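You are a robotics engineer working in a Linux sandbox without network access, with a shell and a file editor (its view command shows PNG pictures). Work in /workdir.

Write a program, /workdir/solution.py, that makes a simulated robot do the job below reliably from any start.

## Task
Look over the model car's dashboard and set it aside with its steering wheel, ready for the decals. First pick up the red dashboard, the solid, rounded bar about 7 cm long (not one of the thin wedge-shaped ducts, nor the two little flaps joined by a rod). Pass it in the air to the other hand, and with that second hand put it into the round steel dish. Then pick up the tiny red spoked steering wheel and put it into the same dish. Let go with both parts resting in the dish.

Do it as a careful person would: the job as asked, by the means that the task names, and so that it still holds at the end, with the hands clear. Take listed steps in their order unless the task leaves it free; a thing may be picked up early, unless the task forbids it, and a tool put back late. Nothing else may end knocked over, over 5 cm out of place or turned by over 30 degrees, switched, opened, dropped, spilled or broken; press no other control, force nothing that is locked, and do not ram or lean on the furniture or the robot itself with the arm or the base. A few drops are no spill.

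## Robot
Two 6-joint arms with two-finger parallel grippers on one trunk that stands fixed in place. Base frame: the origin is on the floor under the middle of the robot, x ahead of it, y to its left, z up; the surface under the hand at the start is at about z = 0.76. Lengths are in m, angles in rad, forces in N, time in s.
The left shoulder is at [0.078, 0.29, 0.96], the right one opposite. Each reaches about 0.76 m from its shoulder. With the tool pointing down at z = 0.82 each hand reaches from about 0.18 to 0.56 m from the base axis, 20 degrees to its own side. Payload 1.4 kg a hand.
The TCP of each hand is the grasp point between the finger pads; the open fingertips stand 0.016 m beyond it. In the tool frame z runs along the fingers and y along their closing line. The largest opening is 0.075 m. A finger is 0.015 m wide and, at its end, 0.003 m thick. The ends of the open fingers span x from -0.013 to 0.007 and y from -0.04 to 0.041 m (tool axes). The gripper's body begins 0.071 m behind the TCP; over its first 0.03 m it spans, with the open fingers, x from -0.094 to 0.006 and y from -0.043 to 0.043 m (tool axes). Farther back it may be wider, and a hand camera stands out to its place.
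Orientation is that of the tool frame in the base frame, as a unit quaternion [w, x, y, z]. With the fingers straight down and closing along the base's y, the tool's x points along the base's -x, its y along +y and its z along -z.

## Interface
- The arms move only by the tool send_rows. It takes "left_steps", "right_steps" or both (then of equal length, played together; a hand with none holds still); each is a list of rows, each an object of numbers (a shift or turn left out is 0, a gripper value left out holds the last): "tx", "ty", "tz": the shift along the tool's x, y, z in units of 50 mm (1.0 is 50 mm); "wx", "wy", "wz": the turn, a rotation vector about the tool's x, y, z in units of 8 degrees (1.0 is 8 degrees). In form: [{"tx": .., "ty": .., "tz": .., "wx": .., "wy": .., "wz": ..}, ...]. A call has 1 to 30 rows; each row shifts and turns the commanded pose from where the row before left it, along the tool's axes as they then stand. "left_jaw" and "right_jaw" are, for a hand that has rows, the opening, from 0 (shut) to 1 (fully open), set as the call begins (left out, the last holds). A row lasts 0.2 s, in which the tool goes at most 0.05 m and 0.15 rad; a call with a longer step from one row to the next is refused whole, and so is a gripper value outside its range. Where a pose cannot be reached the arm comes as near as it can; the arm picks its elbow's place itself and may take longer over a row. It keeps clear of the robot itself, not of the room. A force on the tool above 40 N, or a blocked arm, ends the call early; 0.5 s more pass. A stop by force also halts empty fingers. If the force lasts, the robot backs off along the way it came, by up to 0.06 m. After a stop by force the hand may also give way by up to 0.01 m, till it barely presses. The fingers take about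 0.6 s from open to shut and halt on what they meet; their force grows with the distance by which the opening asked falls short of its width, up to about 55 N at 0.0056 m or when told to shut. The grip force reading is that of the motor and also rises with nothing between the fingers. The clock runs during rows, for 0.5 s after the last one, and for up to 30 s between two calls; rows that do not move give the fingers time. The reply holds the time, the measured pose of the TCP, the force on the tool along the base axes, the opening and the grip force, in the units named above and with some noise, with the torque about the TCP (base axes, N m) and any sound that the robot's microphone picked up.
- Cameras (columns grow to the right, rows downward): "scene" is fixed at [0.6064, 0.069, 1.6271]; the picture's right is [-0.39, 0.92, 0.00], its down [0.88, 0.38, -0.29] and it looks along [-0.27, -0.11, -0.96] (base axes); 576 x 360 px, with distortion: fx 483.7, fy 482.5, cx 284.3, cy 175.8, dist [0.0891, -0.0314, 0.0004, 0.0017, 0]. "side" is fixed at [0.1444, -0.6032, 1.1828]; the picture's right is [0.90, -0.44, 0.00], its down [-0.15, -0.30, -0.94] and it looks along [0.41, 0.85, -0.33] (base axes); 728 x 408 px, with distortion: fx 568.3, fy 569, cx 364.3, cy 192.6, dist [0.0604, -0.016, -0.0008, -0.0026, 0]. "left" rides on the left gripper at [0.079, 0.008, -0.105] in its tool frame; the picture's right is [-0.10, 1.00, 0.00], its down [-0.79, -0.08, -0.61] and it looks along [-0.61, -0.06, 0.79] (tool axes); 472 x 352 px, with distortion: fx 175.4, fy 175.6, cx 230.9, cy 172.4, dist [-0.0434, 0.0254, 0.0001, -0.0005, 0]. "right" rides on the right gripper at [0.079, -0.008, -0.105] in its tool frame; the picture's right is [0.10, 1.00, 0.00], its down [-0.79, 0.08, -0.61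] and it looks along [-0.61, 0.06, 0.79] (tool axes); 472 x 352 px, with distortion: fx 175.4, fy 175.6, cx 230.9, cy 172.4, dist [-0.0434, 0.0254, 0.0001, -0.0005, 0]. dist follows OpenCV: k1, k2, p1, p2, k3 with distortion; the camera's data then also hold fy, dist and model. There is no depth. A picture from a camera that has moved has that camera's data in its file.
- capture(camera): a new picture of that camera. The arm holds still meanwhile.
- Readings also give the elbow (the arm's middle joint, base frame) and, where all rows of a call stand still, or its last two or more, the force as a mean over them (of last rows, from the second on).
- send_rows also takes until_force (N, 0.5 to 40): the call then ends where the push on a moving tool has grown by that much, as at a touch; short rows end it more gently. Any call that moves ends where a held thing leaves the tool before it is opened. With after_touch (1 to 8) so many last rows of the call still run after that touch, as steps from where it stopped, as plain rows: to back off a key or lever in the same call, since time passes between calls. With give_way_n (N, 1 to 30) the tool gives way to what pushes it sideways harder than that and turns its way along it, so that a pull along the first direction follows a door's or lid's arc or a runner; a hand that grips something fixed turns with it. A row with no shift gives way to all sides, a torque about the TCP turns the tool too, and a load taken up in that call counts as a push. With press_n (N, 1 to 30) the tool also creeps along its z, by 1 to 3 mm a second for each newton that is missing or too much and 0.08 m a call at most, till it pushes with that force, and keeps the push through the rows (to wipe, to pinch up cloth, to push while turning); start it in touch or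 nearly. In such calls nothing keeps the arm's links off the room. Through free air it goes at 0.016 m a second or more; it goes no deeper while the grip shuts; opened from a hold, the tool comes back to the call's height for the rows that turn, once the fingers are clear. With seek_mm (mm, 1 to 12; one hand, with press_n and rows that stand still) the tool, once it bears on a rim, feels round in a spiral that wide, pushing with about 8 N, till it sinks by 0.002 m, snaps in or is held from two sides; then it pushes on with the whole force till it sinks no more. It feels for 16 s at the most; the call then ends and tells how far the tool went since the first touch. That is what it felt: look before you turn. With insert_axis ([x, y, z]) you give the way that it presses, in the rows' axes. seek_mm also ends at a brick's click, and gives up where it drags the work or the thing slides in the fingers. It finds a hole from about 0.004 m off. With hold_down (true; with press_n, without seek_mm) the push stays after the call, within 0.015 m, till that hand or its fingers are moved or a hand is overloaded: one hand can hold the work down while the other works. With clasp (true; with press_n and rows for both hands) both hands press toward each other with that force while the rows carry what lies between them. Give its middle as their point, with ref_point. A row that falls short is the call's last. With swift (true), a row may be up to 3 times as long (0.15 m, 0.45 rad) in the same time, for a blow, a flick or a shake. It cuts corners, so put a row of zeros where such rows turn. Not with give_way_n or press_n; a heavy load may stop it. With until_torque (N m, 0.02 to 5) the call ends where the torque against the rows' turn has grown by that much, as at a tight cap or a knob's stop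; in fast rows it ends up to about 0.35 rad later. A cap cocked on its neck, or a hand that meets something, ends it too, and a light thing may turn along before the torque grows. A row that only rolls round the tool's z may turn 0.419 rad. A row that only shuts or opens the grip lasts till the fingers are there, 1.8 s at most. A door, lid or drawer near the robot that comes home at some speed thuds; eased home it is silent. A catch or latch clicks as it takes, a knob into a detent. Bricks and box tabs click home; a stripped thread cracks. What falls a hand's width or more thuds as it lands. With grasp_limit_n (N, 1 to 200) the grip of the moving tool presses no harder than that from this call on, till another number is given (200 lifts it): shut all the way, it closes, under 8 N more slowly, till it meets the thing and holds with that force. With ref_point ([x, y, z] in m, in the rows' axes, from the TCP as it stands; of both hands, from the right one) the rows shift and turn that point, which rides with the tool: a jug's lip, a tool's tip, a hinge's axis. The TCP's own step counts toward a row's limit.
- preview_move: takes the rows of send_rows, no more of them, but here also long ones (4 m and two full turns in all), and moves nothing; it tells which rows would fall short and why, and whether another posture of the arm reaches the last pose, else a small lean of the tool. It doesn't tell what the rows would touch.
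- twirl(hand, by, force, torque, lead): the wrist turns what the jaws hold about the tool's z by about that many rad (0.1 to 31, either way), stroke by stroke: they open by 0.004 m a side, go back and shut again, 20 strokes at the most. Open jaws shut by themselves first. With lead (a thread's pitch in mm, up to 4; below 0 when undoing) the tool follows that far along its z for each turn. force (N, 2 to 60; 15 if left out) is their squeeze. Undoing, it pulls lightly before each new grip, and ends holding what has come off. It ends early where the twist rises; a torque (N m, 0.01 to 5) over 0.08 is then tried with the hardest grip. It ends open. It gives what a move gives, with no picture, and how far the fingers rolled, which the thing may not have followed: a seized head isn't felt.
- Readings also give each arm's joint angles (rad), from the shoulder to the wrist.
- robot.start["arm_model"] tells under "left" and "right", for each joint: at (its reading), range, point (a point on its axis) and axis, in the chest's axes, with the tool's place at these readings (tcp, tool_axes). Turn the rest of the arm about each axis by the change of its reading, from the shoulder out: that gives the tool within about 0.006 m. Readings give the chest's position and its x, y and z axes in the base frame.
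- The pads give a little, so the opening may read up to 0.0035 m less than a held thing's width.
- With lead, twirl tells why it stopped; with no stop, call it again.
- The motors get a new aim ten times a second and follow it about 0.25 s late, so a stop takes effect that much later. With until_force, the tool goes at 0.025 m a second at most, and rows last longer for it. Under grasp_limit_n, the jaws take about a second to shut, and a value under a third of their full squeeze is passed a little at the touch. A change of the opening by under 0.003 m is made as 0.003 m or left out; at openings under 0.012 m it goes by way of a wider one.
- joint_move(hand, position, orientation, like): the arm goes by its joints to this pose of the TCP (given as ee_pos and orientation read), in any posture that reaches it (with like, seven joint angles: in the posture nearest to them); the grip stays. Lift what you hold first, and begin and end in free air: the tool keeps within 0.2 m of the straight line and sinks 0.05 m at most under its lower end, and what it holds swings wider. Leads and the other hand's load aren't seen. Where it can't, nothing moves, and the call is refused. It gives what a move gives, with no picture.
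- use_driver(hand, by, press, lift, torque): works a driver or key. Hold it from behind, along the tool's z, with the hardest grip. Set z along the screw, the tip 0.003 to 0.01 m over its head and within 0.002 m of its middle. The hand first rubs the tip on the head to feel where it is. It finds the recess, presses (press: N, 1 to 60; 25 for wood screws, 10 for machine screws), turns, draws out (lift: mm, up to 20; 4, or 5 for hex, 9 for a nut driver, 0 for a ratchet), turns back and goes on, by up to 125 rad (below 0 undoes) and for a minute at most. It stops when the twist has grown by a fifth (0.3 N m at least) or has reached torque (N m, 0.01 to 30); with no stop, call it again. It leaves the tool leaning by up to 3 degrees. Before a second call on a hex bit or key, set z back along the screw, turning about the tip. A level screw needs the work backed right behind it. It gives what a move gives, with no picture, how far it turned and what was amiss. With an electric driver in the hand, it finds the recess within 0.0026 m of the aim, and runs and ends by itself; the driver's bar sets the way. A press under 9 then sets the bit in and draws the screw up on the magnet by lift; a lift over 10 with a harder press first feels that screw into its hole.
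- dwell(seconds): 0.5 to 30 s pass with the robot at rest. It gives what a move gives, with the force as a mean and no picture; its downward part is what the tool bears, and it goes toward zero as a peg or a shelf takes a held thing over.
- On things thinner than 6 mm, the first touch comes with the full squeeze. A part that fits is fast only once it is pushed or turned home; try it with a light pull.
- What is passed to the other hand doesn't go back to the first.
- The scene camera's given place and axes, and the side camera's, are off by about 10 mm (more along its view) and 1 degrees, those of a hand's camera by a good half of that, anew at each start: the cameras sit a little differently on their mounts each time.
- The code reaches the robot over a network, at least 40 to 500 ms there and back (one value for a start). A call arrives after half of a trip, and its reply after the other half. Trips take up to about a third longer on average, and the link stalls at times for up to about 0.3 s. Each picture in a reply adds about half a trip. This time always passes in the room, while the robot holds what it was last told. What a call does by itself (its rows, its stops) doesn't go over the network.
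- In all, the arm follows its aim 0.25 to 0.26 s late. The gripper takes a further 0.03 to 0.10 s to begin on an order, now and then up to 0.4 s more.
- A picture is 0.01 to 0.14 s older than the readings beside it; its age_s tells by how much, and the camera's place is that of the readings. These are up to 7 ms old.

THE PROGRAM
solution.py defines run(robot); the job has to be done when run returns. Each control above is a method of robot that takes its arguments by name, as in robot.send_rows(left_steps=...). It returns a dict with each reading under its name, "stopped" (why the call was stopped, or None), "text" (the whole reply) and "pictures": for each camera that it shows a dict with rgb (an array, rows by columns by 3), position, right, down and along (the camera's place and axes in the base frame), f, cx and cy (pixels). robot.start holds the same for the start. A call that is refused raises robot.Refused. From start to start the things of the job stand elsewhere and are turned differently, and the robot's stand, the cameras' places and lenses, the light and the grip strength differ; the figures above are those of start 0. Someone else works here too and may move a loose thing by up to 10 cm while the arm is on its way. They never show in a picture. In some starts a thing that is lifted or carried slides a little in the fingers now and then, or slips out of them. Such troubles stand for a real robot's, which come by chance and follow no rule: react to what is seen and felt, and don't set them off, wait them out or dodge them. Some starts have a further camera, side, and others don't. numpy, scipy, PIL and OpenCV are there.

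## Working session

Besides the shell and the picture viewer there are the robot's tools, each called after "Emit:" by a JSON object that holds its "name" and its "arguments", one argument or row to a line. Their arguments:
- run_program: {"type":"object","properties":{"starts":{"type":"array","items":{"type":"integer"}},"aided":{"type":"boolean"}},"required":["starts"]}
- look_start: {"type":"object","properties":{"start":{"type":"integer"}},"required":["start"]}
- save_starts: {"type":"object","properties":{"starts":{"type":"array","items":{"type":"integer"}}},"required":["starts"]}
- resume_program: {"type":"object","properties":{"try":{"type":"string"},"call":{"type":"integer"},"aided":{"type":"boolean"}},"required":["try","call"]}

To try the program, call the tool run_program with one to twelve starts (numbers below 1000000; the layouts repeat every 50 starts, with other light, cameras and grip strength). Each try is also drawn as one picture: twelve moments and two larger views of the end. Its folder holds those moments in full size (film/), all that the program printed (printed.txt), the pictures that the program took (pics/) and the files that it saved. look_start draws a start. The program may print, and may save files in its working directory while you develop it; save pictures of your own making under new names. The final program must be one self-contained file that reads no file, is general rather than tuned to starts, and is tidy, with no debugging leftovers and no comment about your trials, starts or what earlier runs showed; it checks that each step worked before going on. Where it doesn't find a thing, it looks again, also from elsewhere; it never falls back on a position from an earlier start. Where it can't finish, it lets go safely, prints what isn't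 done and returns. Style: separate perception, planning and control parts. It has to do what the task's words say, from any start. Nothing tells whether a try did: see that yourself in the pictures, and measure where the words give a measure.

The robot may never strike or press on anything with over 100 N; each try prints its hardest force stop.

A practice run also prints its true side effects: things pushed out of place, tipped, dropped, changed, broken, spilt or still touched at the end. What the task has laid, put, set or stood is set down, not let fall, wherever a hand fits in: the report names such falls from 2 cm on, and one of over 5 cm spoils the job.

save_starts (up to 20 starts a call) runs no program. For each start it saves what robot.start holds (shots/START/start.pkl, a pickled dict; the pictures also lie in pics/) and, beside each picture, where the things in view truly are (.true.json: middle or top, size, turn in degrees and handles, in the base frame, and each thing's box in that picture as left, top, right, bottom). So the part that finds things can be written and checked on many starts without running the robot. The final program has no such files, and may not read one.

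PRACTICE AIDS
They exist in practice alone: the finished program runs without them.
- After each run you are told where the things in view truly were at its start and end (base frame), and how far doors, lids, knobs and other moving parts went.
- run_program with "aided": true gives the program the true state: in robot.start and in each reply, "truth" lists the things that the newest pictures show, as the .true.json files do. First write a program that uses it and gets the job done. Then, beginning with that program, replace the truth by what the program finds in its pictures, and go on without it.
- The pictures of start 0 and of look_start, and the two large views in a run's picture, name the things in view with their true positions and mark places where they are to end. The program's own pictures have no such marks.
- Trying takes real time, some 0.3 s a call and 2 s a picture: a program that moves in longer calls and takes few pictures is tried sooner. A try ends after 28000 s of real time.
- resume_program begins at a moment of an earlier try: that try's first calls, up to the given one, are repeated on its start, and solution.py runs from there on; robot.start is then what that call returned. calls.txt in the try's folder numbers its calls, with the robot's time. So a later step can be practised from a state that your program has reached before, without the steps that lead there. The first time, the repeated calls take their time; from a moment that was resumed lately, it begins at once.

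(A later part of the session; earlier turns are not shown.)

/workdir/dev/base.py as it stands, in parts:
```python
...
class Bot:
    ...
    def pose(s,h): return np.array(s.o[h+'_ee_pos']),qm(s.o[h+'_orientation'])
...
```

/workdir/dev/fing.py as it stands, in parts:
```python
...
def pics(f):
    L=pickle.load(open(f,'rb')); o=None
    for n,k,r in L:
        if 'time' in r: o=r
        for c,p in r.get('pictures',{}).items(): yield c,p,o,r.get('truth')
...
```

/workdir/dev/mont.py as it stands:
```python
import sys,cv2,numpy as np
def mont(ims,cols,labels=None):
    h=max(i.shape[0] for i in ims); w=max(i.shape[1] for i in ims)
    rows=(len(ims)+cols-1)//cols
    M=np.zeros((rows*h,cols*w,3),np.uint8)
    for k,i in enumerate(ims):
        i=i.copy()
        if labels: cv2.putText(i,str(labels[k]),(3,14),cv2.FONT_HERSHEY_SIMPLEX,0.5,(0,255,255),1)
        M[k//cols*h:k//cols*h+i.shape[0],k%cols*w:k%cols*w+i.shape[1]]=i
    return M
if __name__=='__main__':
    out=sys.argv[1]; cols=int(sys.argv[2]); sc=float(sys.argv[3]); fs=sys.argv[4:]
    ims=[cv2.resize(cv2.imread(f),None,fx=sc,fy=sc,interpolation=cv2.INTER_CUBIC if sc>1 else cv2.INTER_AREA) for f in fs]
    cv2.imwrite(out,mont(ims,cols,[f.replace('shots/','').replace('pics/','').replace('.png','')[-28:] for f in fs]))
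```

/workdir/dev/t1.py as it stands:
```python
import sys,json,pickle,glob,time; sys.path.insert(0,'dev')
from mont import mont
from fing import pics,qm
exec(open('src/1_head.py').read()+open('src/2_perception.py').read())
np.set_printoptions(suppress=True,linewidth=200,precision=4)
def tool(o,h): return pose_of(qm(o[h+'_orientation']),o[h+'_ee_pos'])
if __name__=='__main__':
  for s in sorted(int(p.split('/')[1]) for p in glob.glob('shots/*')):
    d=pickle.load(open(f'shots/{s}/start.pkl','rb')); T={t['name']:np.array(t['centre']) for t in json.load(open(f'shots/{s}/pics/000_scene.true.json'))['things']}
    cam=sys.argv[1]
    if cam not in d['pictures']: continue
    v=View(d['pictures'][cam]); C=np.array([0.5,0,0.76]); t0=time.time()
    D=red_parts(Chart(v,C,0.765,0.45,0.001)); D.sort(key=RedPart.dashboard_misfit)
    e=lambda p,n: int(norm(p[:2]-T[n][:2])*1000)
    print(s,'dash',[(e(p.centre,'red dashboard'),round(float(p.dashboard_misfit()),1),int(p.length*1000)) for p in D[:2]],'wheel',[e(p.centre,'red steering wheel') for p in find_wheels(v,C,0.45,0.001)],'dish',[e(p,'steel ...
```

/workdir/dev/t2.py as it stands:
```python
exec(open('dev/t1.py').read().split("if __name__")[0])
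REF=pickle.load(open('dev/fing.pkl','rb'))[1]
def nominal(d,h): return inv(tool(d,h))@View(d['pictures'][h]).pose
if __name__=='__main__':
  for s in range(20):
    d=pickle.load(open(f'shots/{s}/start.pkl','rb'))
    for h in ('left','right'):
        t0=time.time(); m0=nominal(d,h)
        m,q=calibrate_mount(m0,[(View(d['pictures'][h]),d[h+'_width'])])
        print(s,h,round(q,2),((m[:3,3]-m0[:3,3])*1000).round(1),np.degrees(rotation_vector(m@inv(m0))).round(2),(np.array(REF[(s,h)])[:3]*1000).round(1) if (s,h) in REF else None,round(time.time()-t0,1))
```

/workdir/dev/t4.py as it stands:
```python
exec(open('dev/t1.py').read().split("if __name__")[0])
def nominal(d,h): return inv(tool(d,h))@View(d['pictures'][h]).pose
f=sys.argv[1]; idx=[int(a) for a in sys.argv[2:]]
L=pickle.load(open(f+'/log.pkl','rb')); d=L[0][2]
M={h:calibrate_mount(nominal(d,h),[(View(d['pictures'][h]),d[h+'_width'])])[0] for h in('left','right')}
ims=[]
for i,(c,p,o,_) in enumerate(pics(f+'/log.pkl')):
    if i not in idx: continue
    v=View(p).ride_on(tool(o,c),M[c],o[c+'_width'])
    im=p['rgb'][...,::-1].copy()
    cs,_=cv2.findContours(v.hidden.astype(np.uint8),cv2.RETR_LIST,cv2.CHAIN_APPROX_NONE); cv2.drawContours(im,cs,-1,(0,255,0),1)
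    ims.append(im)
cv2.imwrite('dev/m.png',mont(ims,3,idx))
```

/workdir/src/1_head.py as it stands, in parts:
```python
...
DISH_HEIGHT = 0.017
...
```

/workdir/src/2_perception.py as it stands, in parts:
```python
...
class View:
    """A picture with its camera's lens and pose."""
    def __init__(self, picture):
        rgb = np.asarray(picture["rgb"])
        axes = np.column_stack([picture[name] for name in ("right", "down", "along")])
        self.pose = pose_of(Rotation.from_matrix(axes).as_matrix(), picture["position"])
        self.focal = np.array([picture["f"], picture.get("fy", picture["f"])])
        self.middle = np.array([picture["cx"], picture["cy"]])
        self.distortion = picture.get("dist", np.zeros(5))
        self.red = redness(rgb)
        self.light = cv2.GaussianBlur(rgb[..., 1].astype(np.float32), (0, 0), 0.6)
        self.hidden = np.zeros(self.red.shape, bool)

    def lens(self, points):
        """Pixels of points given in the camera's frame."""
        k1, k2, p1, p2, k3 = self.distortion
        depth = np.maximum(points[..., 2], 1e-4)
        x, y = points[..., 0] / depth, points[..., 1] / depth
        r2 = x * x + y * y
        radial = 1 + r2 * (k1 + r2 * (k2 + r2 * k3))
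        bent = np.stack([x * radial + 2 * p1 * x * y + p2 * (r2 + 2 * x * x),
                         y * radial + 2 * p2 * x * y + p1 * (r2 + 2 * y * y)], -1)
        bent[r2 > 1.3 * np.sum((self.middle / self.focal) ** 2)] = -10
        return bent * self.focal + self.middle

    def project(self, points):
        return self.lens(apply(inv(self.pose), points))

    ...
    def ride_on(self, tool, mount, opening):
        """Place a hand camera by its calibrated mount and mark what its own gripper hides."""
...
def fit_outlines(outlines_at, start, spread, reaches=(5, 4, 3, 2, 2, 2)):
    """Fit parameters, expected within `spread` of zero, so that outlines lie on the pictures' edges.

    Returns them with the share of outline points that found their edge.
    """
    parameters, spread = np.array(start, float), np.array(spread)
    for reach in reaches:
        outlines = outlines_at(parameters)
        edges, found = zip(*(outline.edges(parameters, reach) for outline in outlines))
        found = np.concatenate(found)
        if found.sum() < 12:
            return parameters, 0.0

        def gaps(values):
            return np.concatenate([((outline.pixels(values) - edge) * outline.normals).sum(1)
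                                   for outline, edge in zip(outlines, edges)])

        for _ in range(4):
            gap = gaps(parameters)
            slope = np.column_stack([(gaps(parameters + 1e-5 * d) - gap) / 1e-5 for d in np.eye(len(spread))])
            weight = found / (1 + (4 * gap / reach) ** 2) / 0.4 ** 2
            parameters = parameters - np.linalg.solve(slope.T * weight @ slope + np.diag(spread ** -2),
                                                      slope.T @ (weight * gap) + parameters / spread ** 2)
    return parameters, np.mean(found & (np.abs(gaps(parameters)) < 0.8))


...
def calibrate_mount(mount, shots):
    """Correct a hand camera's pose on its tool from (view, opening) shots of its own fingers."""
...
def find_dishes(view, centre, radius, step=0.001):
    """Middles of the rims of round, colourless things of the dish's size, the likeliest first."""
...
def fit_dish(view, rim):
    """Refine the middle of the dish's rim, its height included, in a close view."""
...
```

View /workdir/dev/m.png

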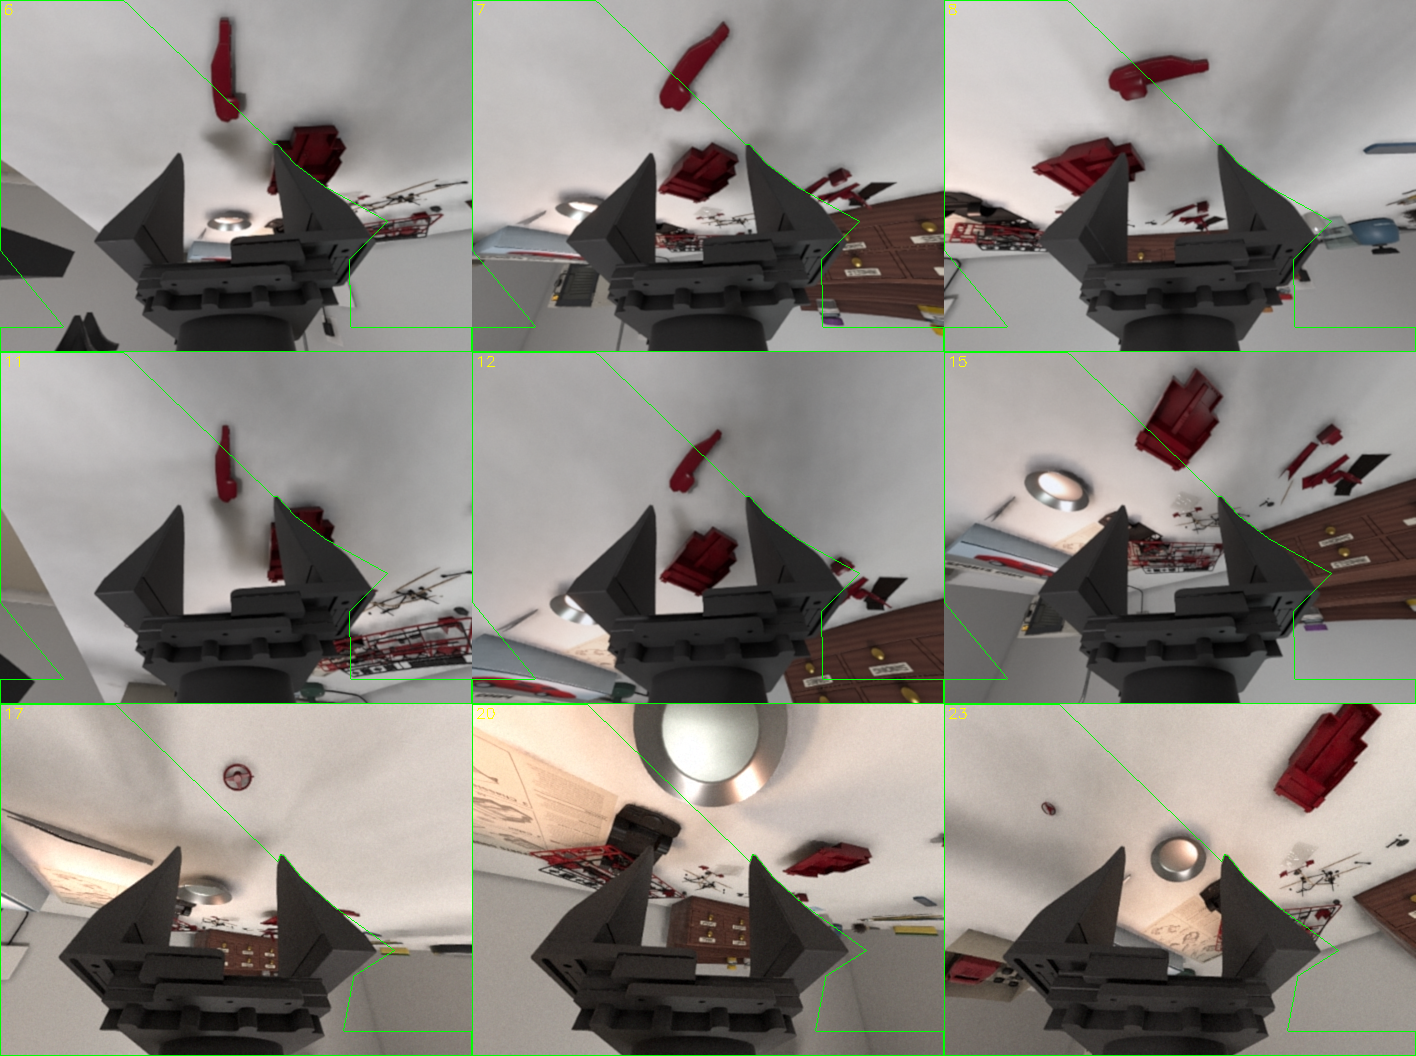

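```bash
cd /workdir && python - <<'EOF'
p='src/2_perception.py'; s=open(p).read()
old=s[s.index("        depth = np.maximum(points[..., 2], 1e-4)"):s.index("        return bent * self.focal + self.middle")]
new='''        depth = np.maximum(points[..., 2], norm(points[..., :2], axis=-1) / self.field + 1e-9)
        x, y = points[..., 0] / depth, points[..., 1] / depth
        r2 = x * x + y * y
        radial = 1 + r2 * (k1 + r2 * (k2 + r2 * k3))
        bent = np.stack([x * radial + 2 * p1 * x * y + p2 * (r2 + 2 * x * x),
                         y * radial + 2 * p2 * x * y + p1 * (r2 + 2 * y * y)], -1)
'''
s=s.replace(old,new)
s=s.replace('''        self.distortion = picture''','''        self.field = 1.25 * norm(self.middle / self.focal)
        self.distortion = picture''')
s=s.replace('''"""Pixels of points given in the camera's frame."""''','''"""Pixels of points given in the camera's frame; those out of view land beyond the border."""''')
open(p,'w').write(s)
EOF
python dev/t4.py runs/004_start16 6 7 8 11 12 15 17 20 23;python dev/t3.py runs/004_start4 runs/004_start6 runs/004_start16
```

```text
1 right [ 0.29 -0.17  1.02] D [((-4, -33), 6.1, True)] W [(-22, -11)] Di [((-34, -33), ((-16, -29), -20.3)), ((84, -67), None), ((122, -84), None)] 0.2
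2 left [0.28 0.44 0.99] D [((-11, -16), 2.6, True)] W [] Di [((-16, -25), ((-30, 2), 15.3)), ((-33, 11), None), ((111, -34), None), ((161, -29), ((158, -32), -1.3))] 0.2
5 left [0.41 0.06 0.81] D [((3, -4), 0.6, True)] W [(-12, -10)] Di [((-24, 39), None), ((-7, 0), ((-13, 13), 7.2)), ((113, -2), None)] 0.2
6 left [0.44 0.07 0.81] D [((3, -1), 0.7, True)] W [] Di [((-10, 4), ((-10, 3), -0.7))] 0.2
7 left [0.47 0.09 0.81] D [((2, 3), 1.0, True)] W [] Di [((-12, 11), ((-9, 6), -2.2)), ((145, 3), None)] 0.2
8 left [0.47 0.12 0.81] D [((-1, 3), 1.0, True)] W [] Di [((-17, 10), ((-7, 1), -6.6)), ((122, 4), ((126, -1), -1.9)), ((90, 11), None)] 0.2
9 left [0.45 0.15 0.81] D [((-3, 1), 0.6, False)] W [] Di [] 0.1
10 left [0.41 0.08 0.81] D [((2, -2), 1.0, True)] W [] Di [((-11, 7), ((-9, 3), -2.6)), ((110, 0), None)] 0.2
11 left [0.43 0.08 0.81] D [((1, 1), 0.8, True)] W [] Di [] 0.2
12 left [0.45 0.1  0.81] D [((-1, 2), 0.9, True)] W [] Di [] 0.2
13 left [0.45 0.12 0.81] D [((-2, 1), 0.8, True)] W [] Di [((-9, 1), ((-10, 3), 1.5)), ((107, -7), None)] 0.2
14 left [0.44 0.14 0.81] D [((-3, -1), 0.5, True)] W [] Di [] 0.1
15 left [0.56 0.08 0.9 ] D [] W [] Di [((-9, 4), ((-9, 8), 3.2)), ((121, -15), None)] 0.2
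16 right [ 0.38 -0.18  0.8 ] D [] W [(-3, 0)] Di [((-45, -29), None)] 0.2
17 right [ 0.38 -0.15  0.8 ] D [] W [(-8, -4)] Di [((-56, -51), ((-58, -50), 0.3)), ((-8, 101), None)] 0.2
18 right [ 0.35 -0.13  0.8 ] D [] W [(-11, -10)] Di [((-45, -64), None), ((-24, 53), None)] 0.2
19 right [ 0.56 -0.09  0.83] D [] W [] Di [((-6, 1), ((-3, -1), -3.1)), ((99, -18), None), ((33, 150), None)] 0.1
20 right [ 0.56 -0.06  0.83] D [] W [] Di [((-11, -7), ((-9, -6), -2.6)), ((38, 133), None), ((99, -33), None)] 0.2
21 right [ 0.53 -0.04  0.83] D [] W [] Di [((-10, -12), ((-12, -16), 2.4)), ((39, 122), None)] 0.2
22 right [ 0.47 -0.06  0.9 ] D [((11, -19), 4.3, True)] W [(-23, -5)] Di [((-10, -21), ((-10, -21), 0.2)), ((44, 130), None)] 0.2
23 right [ 0.47 -0.06  0.9 ] D [] W [(-17, 0)] Di [((-10, -9), ((-8, -10), -4.1)), ((110, -34), ((114, -36), -3.5)), ((38, 149), None)] 0.2
1 right [ 0.3  -0.14  0.97] D [((6, -21), 2.3, True), ((69, -50), 7.0, False)] W [(-3, -6)] Di [((-7, -14), ((-9, -15), 1.8)), ((105, -9), ((106, -9), -0.4))] 0.2
2 left [0.26 0.46 1.  ] D [((-19, -21), 1.0, True)] W [] Di [((-47, 6), ((-34, -26), -16.6)), ((-27, -32), ((-40, -8), 12.9)), ((88, 3), ((81, 5), 3.5))] 0.2
5 left [0.45 0.16 0.81] D [((3, -5), 4.7, False)] W [(-14, -5)] Di [((101, 50), None)] 0.2
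6 left [0.48 0.16 0.81] D [] W [] Di [((-14, 23), ((-10, 8), -5.2)), ((91, 64), ((95, 59), -2.0)), ((-34, 73), None)] 0.2
7 left [0.51 0.18 0.81] D [((2, 6), 1.6, False)] W [] Di [((-17, 31), ((-13, 10), -7.8)), ((114, 66), ((116, 69), 1.9))] 0.2
8 left [0.52 0.22 0.81] D [((-2, 6), 0.8, True)] W [] Di [((94, 142), None), ((69, 60), None)] 0.1
9 left [0.5  0.25 0.81] D [((-5, 6), 2.3, False)] W [] Di [] 0.1
10 left [0.46 0.18 0.81] D [((2, 1), 2.0, True)] W [] Di [((71, -45), ((71, -46), -0.1))] 0.2
11 left [0.48 0.18 0.81] D [((3, 3), 2.2, True), ((93, -24), 2.6, False)] W [] Di [] 0.1
12 left [0.49 0.2  0.81] D [((2, 4), 0.4, True)] W [] Di [((-14, 9), ((-11, -7), -6.8)), ((-5, -105), None)] 0.2
13 left [0.5  0.22 0.81] D [((-1, 4), 0.4, True), ((85, -25), 7.3, False)] W [] Di [((80, 32), None), ((128, 39), None)] 0.1
14 left [0.48 0.23 0.81] D [((-3, 2), 0.3, True)] W [] Di [] 0.1
15 left [0.56 0.08 0.9 ] D [] W [] Di [((-8, 11), ((-7, 2), -8.0)), ((146, 23), None), ((111, 24), None)] 0.2
16 right [ 0.42 -0.16  0.8 ] D [] W [(3, 4)] Di [((-3, -5), ((-10, -9), 3.4))] 0.1
17 right [ 0.41 -0.12  0.8 ] D [] W [(-1, 6)] Di [((-11, -9), ((-4, -4), -3.3)), ((-18, 148), ((-18, 147), 1.2))] 0.2
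18 right [ 0.38 -0.1   0.8 ] D [((2, -38), 5.3, True)] W [(-5, 3)] Di [((-20, -20), ((-5, -8), -5.7)), ((59, -46), None)] 0.2
19 right [ 0.57 -0.08  0.83] D [] W [] Di [((5, 3), ((1, 4), 2.6)), ((117, 11), None)] 0.2
20 right [ 0.57 -0.05  0.83] D [] W [] Di [((-1, 5), ((-3, 3), 2.2)), ((108, 8), None)] 0.2
21 right [ 0.54 -0.03  0.83] D [((11, -1), 4.4, True)] W [] Di [((-5, 1), ((-4, -2), 2.2)), ((113, -6), None), ((36, 169), None)] 0.2
22 right [ 0.47 -0.06  0.9 ] D [] W [(-5, 1)] Di [((-1, -6), ((-2, -7), 8.0)), ((122, -5), None)] 0.2
23 right [ 0.47 -0.06  0.9 ] D [] W [(-3, 3)] Di [((-1, -3), ((-4, -2), 4.6))] 0.2
1 right [ 0.33 -0.22  0.97] D [((-12, -5), 1.5, True)] W [(-11, 0)] Di [((-22, -5), ((-18, -3), -4.7)), ((83, -5), None)] 0.2
2 left [0.28 0.45 0.97] D [((-12, 7), 1.7, True)] W [] Di [((-28, 16), ((-22, 7), -5.0)), ((-44, 55), None), ((85, 34), None), ((124, 14), None), ((158, 22), ((151, 37), -13.7))] 0.2
5 left [0.44 0.12 0.81] D [((3, -11), 0.3, True)] W [(-15, -23)] Di [((-12, 9), ((-13, 4), -1.5)), ((4, -49), ((3, -47), 1.2))] 0.2
6 left [0.47 0.12 0.81] D [((5, -7), 0.1, True)] W [] Di [((-6, -23), ((-6, -22), 1.0)), ((-14, 19), ((-15, 16), -0.5))] 0.2
7 left [0.5  0.14 0.81] D [((4, -3), 0.2, True)] W [] Di [((-6, -16), ((-10, 3), 5.9)), ((-14, 31), ((-12, 6), -8.2)), ((152, 77), None)] 0.2
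8 left [0.5  0.17 0.81] D [((2, -1), 0.6, True)] W [] Di [((149, 1), None), ((73, -2), None)] 0.2
9 left [0.49 0.2  0.81] D [((-1, -1), 0.7, True)] W [] Di [] 0.1
10 left [0.44 0.13 0.81] D [((1, -11), 0.6, True)] W [] Di [((110, -14), None)] 0.2
11 left [0.46 0.13 0.81] D [((1, -6), 0.2, True), ((111, -39), 2.8, False)] W [] Di [] 0.2
12 left [0.48 0.15 0.81] D [((0, -3), 0.4, True)] W [] Di [] 0.1
13 left [0.49 0.17 0.81] D [((-1, -2), 0.5, True), ((100, -32), 4.3, False)] W [] Di [((148, -4), None), ((101, -5), None), ((145, 76), None)] 0.2
14 left [0.47 0.19 0.81] D [((-2, -3), 0.5, True)] W [] Di [] 0.1
15 left [0.56 0.08 0.9 ] D [] W [] Di [((2, -20), ((-3, 0), 11.7)), ((123, -13), None), ((-11, 17), ((-12, 23), 4.3))] 0.2
16 right [ 0.4  -0.19  0.8 ] D [] W [(-3, -2)] Di [((-29, -11), ((-10, -4), -8.7)), ((109, 150), ((115, 152), -2.0)), ((-49, 146), None)] 0.2
17 right [ 0.39 -0.15  0.8 ] D [((-20, -29), 6.8, False)] W [(-2, -2)] Di [((-44, -20), ((-60, -32), 7.7)), ((54, -38), ((52, -40), 1.2)), ((-6, 168), None)] 0.2
18 right [ 0.37 -0.13  0.8 ] D [((-10, -40), 7.0, True)] W [(-2, -3)] Di [((-28, -25), None)] 0.2
19 right [ 0.57 -0.12  0.83] D [] W [] Di [((-4, -3), ((-3, -4), -1.3)), ((102, 4), None)] 0.1
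20 right [ 0.57 -0.09  0.83] D [] W [] Di [((-3, -5), ((-2, -5), -1.1)), ((17, 168), None), ((103, -8), None)] 0.2
21 right [ 0.54 -0.07  0.83] D [] W [] Di [((-2, -4), ((-2, -5), 0.3)), ((22, 162), None), ((108, -16), None), ((163, 58), None)] 0.2
22 right [ 0.47 -0.06  0.9 ] D [((-3, -13), 1.4, True)] W [(-6, -6)] Di [((-6, -5), ((-6, -6), 2.2))] 0.2
23 right [ 0.47 -0.06  0.9 ] D [] W [(-6, -3)] Di [((-8, 0), ((-7, -1), -1.6)), ((103, 9), ((105, 9), -1.0))] 0.2
```

View /workdir/dev/m.png

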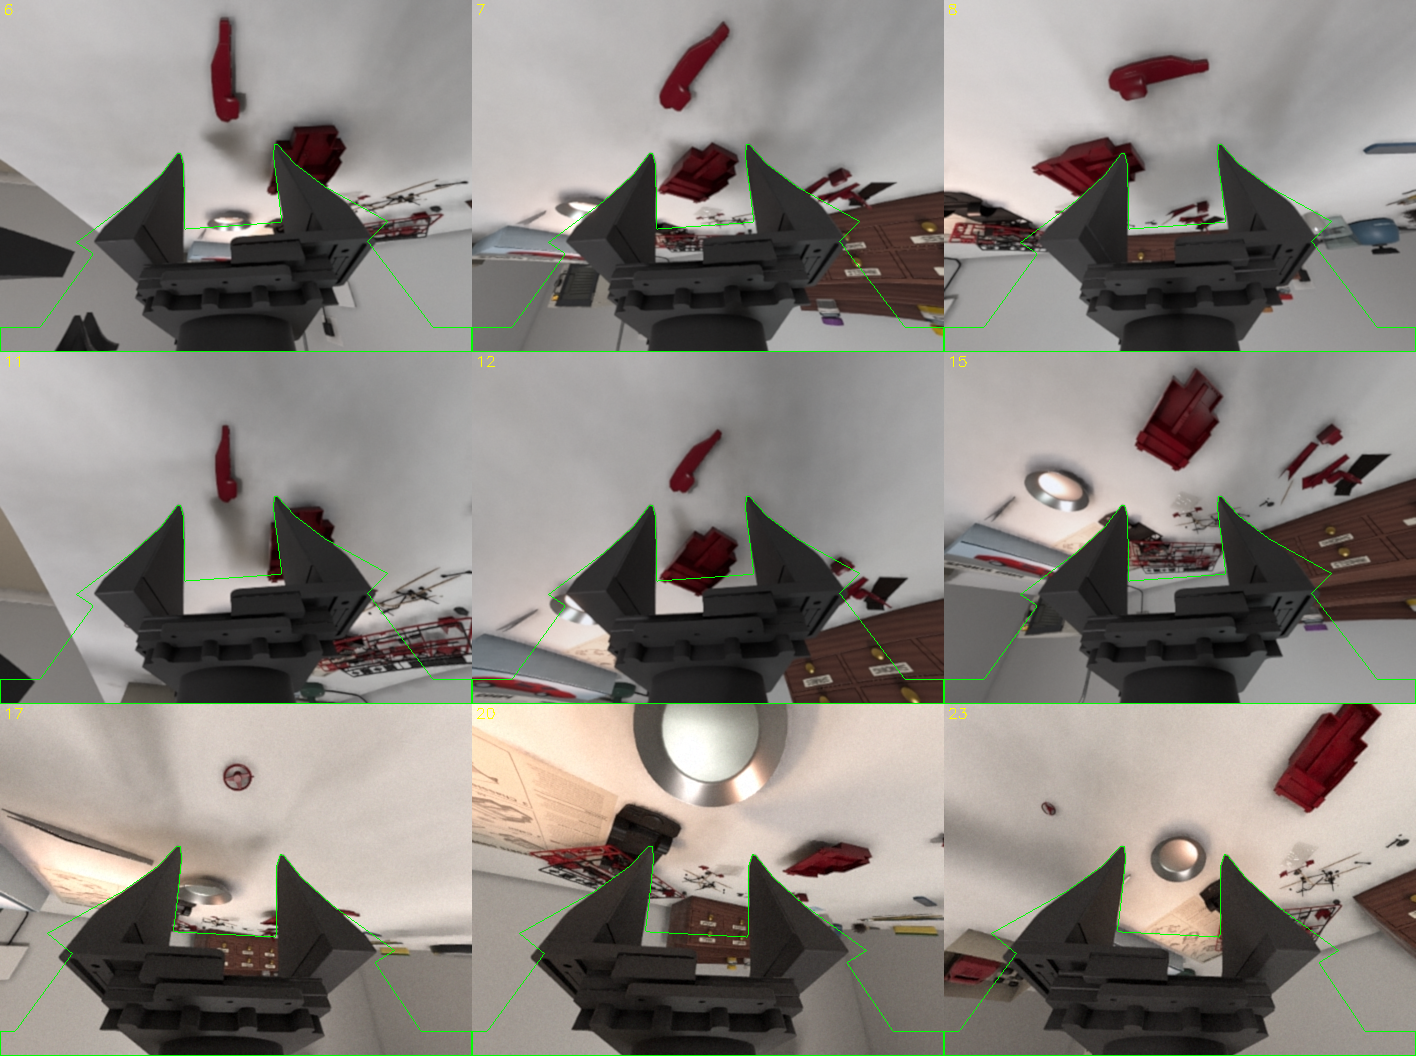

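```bash
cd /workdir && cat > dev/t5.py <<'EOF'
exec(open('dev/t1.py').read().split("if __name__")[0].replace("exec(open('src/1_head.py').read()+open('src/2_perception.py').read())",
"""exec((open('src/1_head.py').read()+open('src/2_perception.py').read()).replace('[np.append(chart.xy[peaks][i], centre[2] + DISH_HEIGHT) for','[(np.append(chart.xy[peaks][i], centre[2] + DISH_HEIGHT),roundness[peaks][i]) for').replace('return rim + correction if quality > 0.55 else None','return rim+correction,quality'))"""))
def nominal(d,h): return inv(tool(d,h))@View(d['pictures'][h]).pose
def rep(tag,v,T,C,r):
    out=[]
    for x,s in find_dishes(v,C,r)[:4]:
        y,q=fit_dish(v,x); out.append((int(norm(x[:2]-T[:2])*1000),round(float(s),2),round(float(q),2)))
    print(tag,out)
for s in range(20):
    d=pickle.load(open(f'shots/{s}/start.pkl','rb')); T={t['name']:np.array(t['centre']) for t in json.load(open(f'shots/{s}/pics/000_scene.true.json'))['things']}['steel parts dish']
    rep((s,'scene'),View(d['pictures']['scene']),T,np.array([0.5,0,0.76]),0.35)
for f in sys.argv[1:]:
    L=pickle.load(open(f+'/log.pkl','rb')); d=L[0][2]
    M={h:calibrate_mount(nominal(d,h),[(View(d['pictures'][h]),d[h+'_width'])])[0] for h in('left','right')}
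    T={t['name']:np.array(t['centre']) for t in d['truth']}['steel parts dish']
    for i,(c,p,o,_) in enumerate(pics(f+'/log.pkl')):
        if c not in M: continue
        v=View(p).ride_on(tool(o,c),M[c],o[c+'_width']); dd=v.pose[:3,3]-T
        if dd[2]/norm(dd)>0.6: rep((f[-2:],i,round(float(norm(dd)),2),round(float(dd[2]/norm(dd)),2)),v,T,np.r_[T[:2],0.76],0.17)
EOF
python dev/t5.py runs/004_start4 runs/004_start6 runs/004_start16 runs/003_start0 runs/003_start3 runs/003_start7
```

```text
(0, 'scene') [(14, 0.93, 1.0), (124, 0.61, 0.55), (185, 0.32, 0.0)]
(1, 'scene') [(4, 0.74, 1.0), (140, 0.42, 0.0), (144, 0.36, 0.47), (406, 0.34, 0.22)]
(2, 'scene') [(17, 0.78, 1.0), (215, 0.48, 0.0), (133, 0.45, 0.29), (471, 0.4, 0.23)]
(3, 'scene') [(7, 0.63, 0.93), (122, 0.46, 0.0), (196, 0.42, 0.49), (161, 0.36, 0.27)]
(4, 'scene') [(12, 0.92, 1.0), (183, 0.53, 0.0), (478, 0.48, 0.4), (129, 0.4, 0.35)]
(5, 'scene') [(10, 0.73, 1.0), (136, 0.46, 0.39), (175, 0.38, 0.0), (311, 0.34, 0.22)]
(6, 'scene') [(16, 0.8, 0.56), (225, 0.54, 0.0), (139, 0.45, 0.35), (337, 0.42, 0.33)]
(7, 'scene') [(15, 0.76, 0.91), (370, 0.48, 0.24), (167, 0.45, 0.0), (138, 0.44, 0.37)]
(8, 'scene') [(14, 0.9, 0.99), (188, 0.45, 0.0), (254, 0.4, 0.38), (111, 0.37, 0.37)]
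(9, 'scene') [(26, 0.9, 1.0), (202, 0.46, 0.88), (101, 0.45, 0.36), (462, 0.37, 0.34)]
(10, 'scene') [(15, 0.87, 1.0), (159, 0.51, 0.0), (173, 0.41, 0.37), (327, 0.31, 0.45)]
(11, 'scene') [(13, 0.85, 1.0), (148, 0.54, 0.46), (325, 0.46, 0.2), (134, 0.38, 0.0)]
(12, 'scene') [(36, 0.74, 1.0), (153, 0.47, 0.0)]
(13, 'scene') [(15, 0.92, 0.98), (187, 0.47, 0.0), (114, 0.44, 0.4), (167, 0.38, 0.45)]
(14, 'scene') [(21, 0.93, 1.0), (168, 0.47, 0.0), (109, 0.43, 0.37), (300, 0.3, 0.3)]
(15, 'scene') [(20, 0.94, 1.0), (143, 0.47, 0.47), (175, 0.43, 0.5), (107, 0.39, 0.0)]
(16, 'scene') [(33, 0.84, 0.69), (128, 0.47, 0.35), (188, 0.4, 0.0), (452, 0.33, 0.32)]
(17, 'scene') [(9, 0.82, 1.0), (217, 0.43, 0.0), (117, 0.42, 0.31)]
(18, 'scene') [(11, 0.85, 1.0), (123, 0.47, 0.42), (459, 0.41, 0.38), (227, 0.37, 0.0)]
(19, 'scene') [(15, 0.85, 0.84), (187, 0.49, 0.0), (197, 0.39, 0.39), (143, 0.39, 0.39)]
('t4', 1, 0.48, 0.74) [(47, 0.53, 0.76), (107, 0.38, 0.44), (148, 0.32, 0.49)]
('t4', 15, 0.3, 0.67) [(9, 0.73, 0.79), (121, 0.44, 0.34)]
('t4', 19, 0.14, 0.81) [(6, 0.63, 0.64), (100, 0.35, 0.39), (153, 0.31, 0.0)]
('t4', 20, 0.13, 0.81) [(13, 0.52, 0.57), (138, 0.4, 0.5), (104, 0.34, 0.26)]
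('t4', 21, 0.14, 0.81) [(15, 0.73, 0.69), (128, 0.51, 0.47)]
('t4', 22, 0.24, 0.98) [(23, 0.82, 0.97), (137, 0.4, 0.28)]
('t4', 23, 0.27, 0.88) [(13, 0.89, 0.91), (115, 0.52, 0.61), (153, 0.32, 0.0)]
('t6', 1, 0.44, 0.68) [(15, 0.57, 0.88), (105, 0.4, 0.59)]
('t6', 15, 0.28, 0.69) [(13, 0.74, 0.63), (147, 0.41, 0.54), (113, 0.39, 0.37)]
('t6', 19, 0.13, 0.83) [(5, 0.58, 0.97), (117, 0.37, 0.42)]
('t6', 20, 0.13, 0.83) [(5, 0.58, 0.93), (108, 0.43, 0.34)]
('t6', 21, 0.13, 0.83) [(5, 0.72, 0.94), (113, 0.47, 0.34), (172, 0.45, 0.34)]
('t6', 22, 0.24, 0.97) [(6, 0.64, 0.97), (122, 0.47, 0.26)]
('t6', 23, 0.27, 0.87) [(3, 0.89, 1.0)]
('16', 1, 0.43, 0.7) [(22, 0.6, 0.79), (83, 0.42, 0.5)]
('16', 15, 0.33, 0.62) [(20, 0.51, 0.78), (123, 0.48, 0.4), (20, 0.47, 0.56)]
('16', 19, 0.13, 0.85) [(4, 0.79, 0.95), (102, 0.45, 0.34)]
('16', 20, 0.13, 0.85) [(5, 0.67, 0.82), (168, 0.46, 0.42), (103, 0.34, 0.32)]
('16', 21, 0.13, 0.84) [(4, 0.78, 0.84), (163, 0.56, 0.46), (109, 0.38, 0.31), (173, 0.31, 0.36)]
('16', 22, 0.24, 0.98) [(7, 0.72, 0.85)]
('16', 23, 0.28, 0.84) [(7, 0.91, 0.93), (103, 0.47, 0.56)]
('t0', 1, 0.49, 0.63) [(82, 0.57, 0.69), (34, 0.54, 0.82)]
('t0', 17, 0.38, 0.63) [(21, 0.53, 0.84), (92, 0.49, 0.78)]
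('t0', 25, 0.28, 0.62) [(11, 0.66, 0.83), (150, 0.33, 0.44)]
('t0', 26, 0.21, 0.68) [(4, 0.65, 0.88), (111, 0.45, 0.47), (142, 0.36, 0.0)]
('t0', 28, 0.34, 0.66) []
('t0', 30, 0.31, 0.64) []
('t0', 32, 0.28, 0.62) []
('t3', 1, 0.51, 0.65) [(13, 0.55, 0.98), (147, 0.39, 0.62), (190, 0.31, 0.46)]
('t3', 2, 0.52, 0.65) [(124, 0.46, 0.0), (52, 0.32, 0.0)]
('t3', 15, 0.23, 0.62) [(23, 0.59, 0.45), (126, 0.45, 0.0)]
('t3', 17, 0.37, 0.62) [(6, 0.52, 0.82), (148, 0.4, 0.78), (103, 0.3, 0.0)]
('t3', 25, 0.27, 0.61) [(4, 0.58, 0.81), (104, 0.32, 0.53)]
('t3', 26, 0.2, 0.69) [(6, 0.56, 0.88), (128, 0.52, 0.45), (116, 0.52, 0.94)]
('t3', 28, 0.34, 0.66) []
('t3', 30, 0.3, 0.64) []
('t3', 32, 0.27, 0.61) []
('t7', 1, 0.52, 0.69) [(103, 0.57, 0.67), (6, 0.52, 0.86)]
('t7', 2, 0.49, 0.62) [(32, 0.61, 0.87)]
('t7', 6, 0.37, 0.63) [(24, 0.49, 0.67), (149, 0.36, 0.0)]
('t7', 14, 0.27, 0.62) [(11, 0.81, 0.84), (138, 0.35, 0.52)]
('t7', 15, 0.21, 0.69) [(5, 0.75, 0.83), (144, 0.33, 0.42), (144, 0.31, 0.24), (102, 0.31, 0.38)]
('t7', 17, 0.37, 0.67) [(2, 0.59, 0.8)]
('t7', 21, 0.31, 0.63) [(17, 0.65, 0.5)]
('t7', 23, 0.31, 0.64) [(5, 0.49, 0.74), (148, 0.33, 0.56)]
('t7', 24, 0.32, 0.6) [(117, 0.46, 0.35), (185, 0.3, 0.41)]
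('t7', 25, 0.27, 0.67) [(3, 0.61, 0.9), (117, 0.43, 0.46)]
('t7', 26, 0.2, 0.75) [(154, 0.55, 0.58), (8, 0.51, 0.97), (114, 0.49, 0.45)]
('t7', 28, 0.33, 0.72) []
('t7', 30, 0.29, 0.72) []
('t7', 32, 0.26, 0.7) []
```

```bash
cd /workdir && cat > dev/t6.py <<'EOF'
exec(open('dev/t5.py').read().split("def rep")[0])
ims=[]
b=np.linspace(0,2*np.pi,40); circ=np.c_[np.cos(b),np.sin(b),0*b]
def draw(p,v,T):
    c=find_dishes(v,np.r_[T[:2],0.76],0.1)
    x,s=min(c,key=lambda e:norm(e[0]-T)); y,q=fit_dish(v,x)
    P=v.project(y+DISH_RADIUS*circ); Q=v.project(y+DISH_FLOOR_RADIUS*circ-[0,0,DISH_DEPTH])
    m=P.mean(0); r=np.ptp(P,axis=0).max()*0.65; k=150/r
    im=cv2.warpAffine(np.ascontiguousarray(p['rgb'][...,::-1]),np.array([[k,0,150-k*m[0]],[0,k,150-k*m[1]]]),(300,300),flags=cv2.INTER_CUBIC)
    for a in np.r_[P,Q]: cv2.circle(im,tuple(((a-m)*k+150).round().astype(int).tolist()),1,(0,255,0),-1)
    cv2.putText(im,f'{s:.2f} {q:.2f} dz{(y[2]-.777)*1000:.0f}',(5,15),0,0.5,(0,0,255)); ims.append(im)
for f in ('runs/004_start4','runs/004_start6','runs/004_start16'):
    L=pickle.load(open(f+'/log.pkl','rb')); d=L[0][2]
    M={h:calibrate_mount(nominal(d,h),[(View(d['pictures'][h]),d[h+'_width'])])[0] for h in('left','right')}
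    T={t['name']:np.array(t['centre']) for t in d['truth']}['steel parts dish']
    for i,(c,p,o,_) in enumerate(pics(f+'/log.pkl')):
        if i==0: draw(p,View(p),T)
        if i in (20,21,22,23): draw(p,View(p).ride_on(tool(o,c),M[c],o[c+'_width']),T)
cv2.imwrite('dev/m.png',mont(ims,5))
EOF
python dev/t6.py
```

```text
(no output)
```

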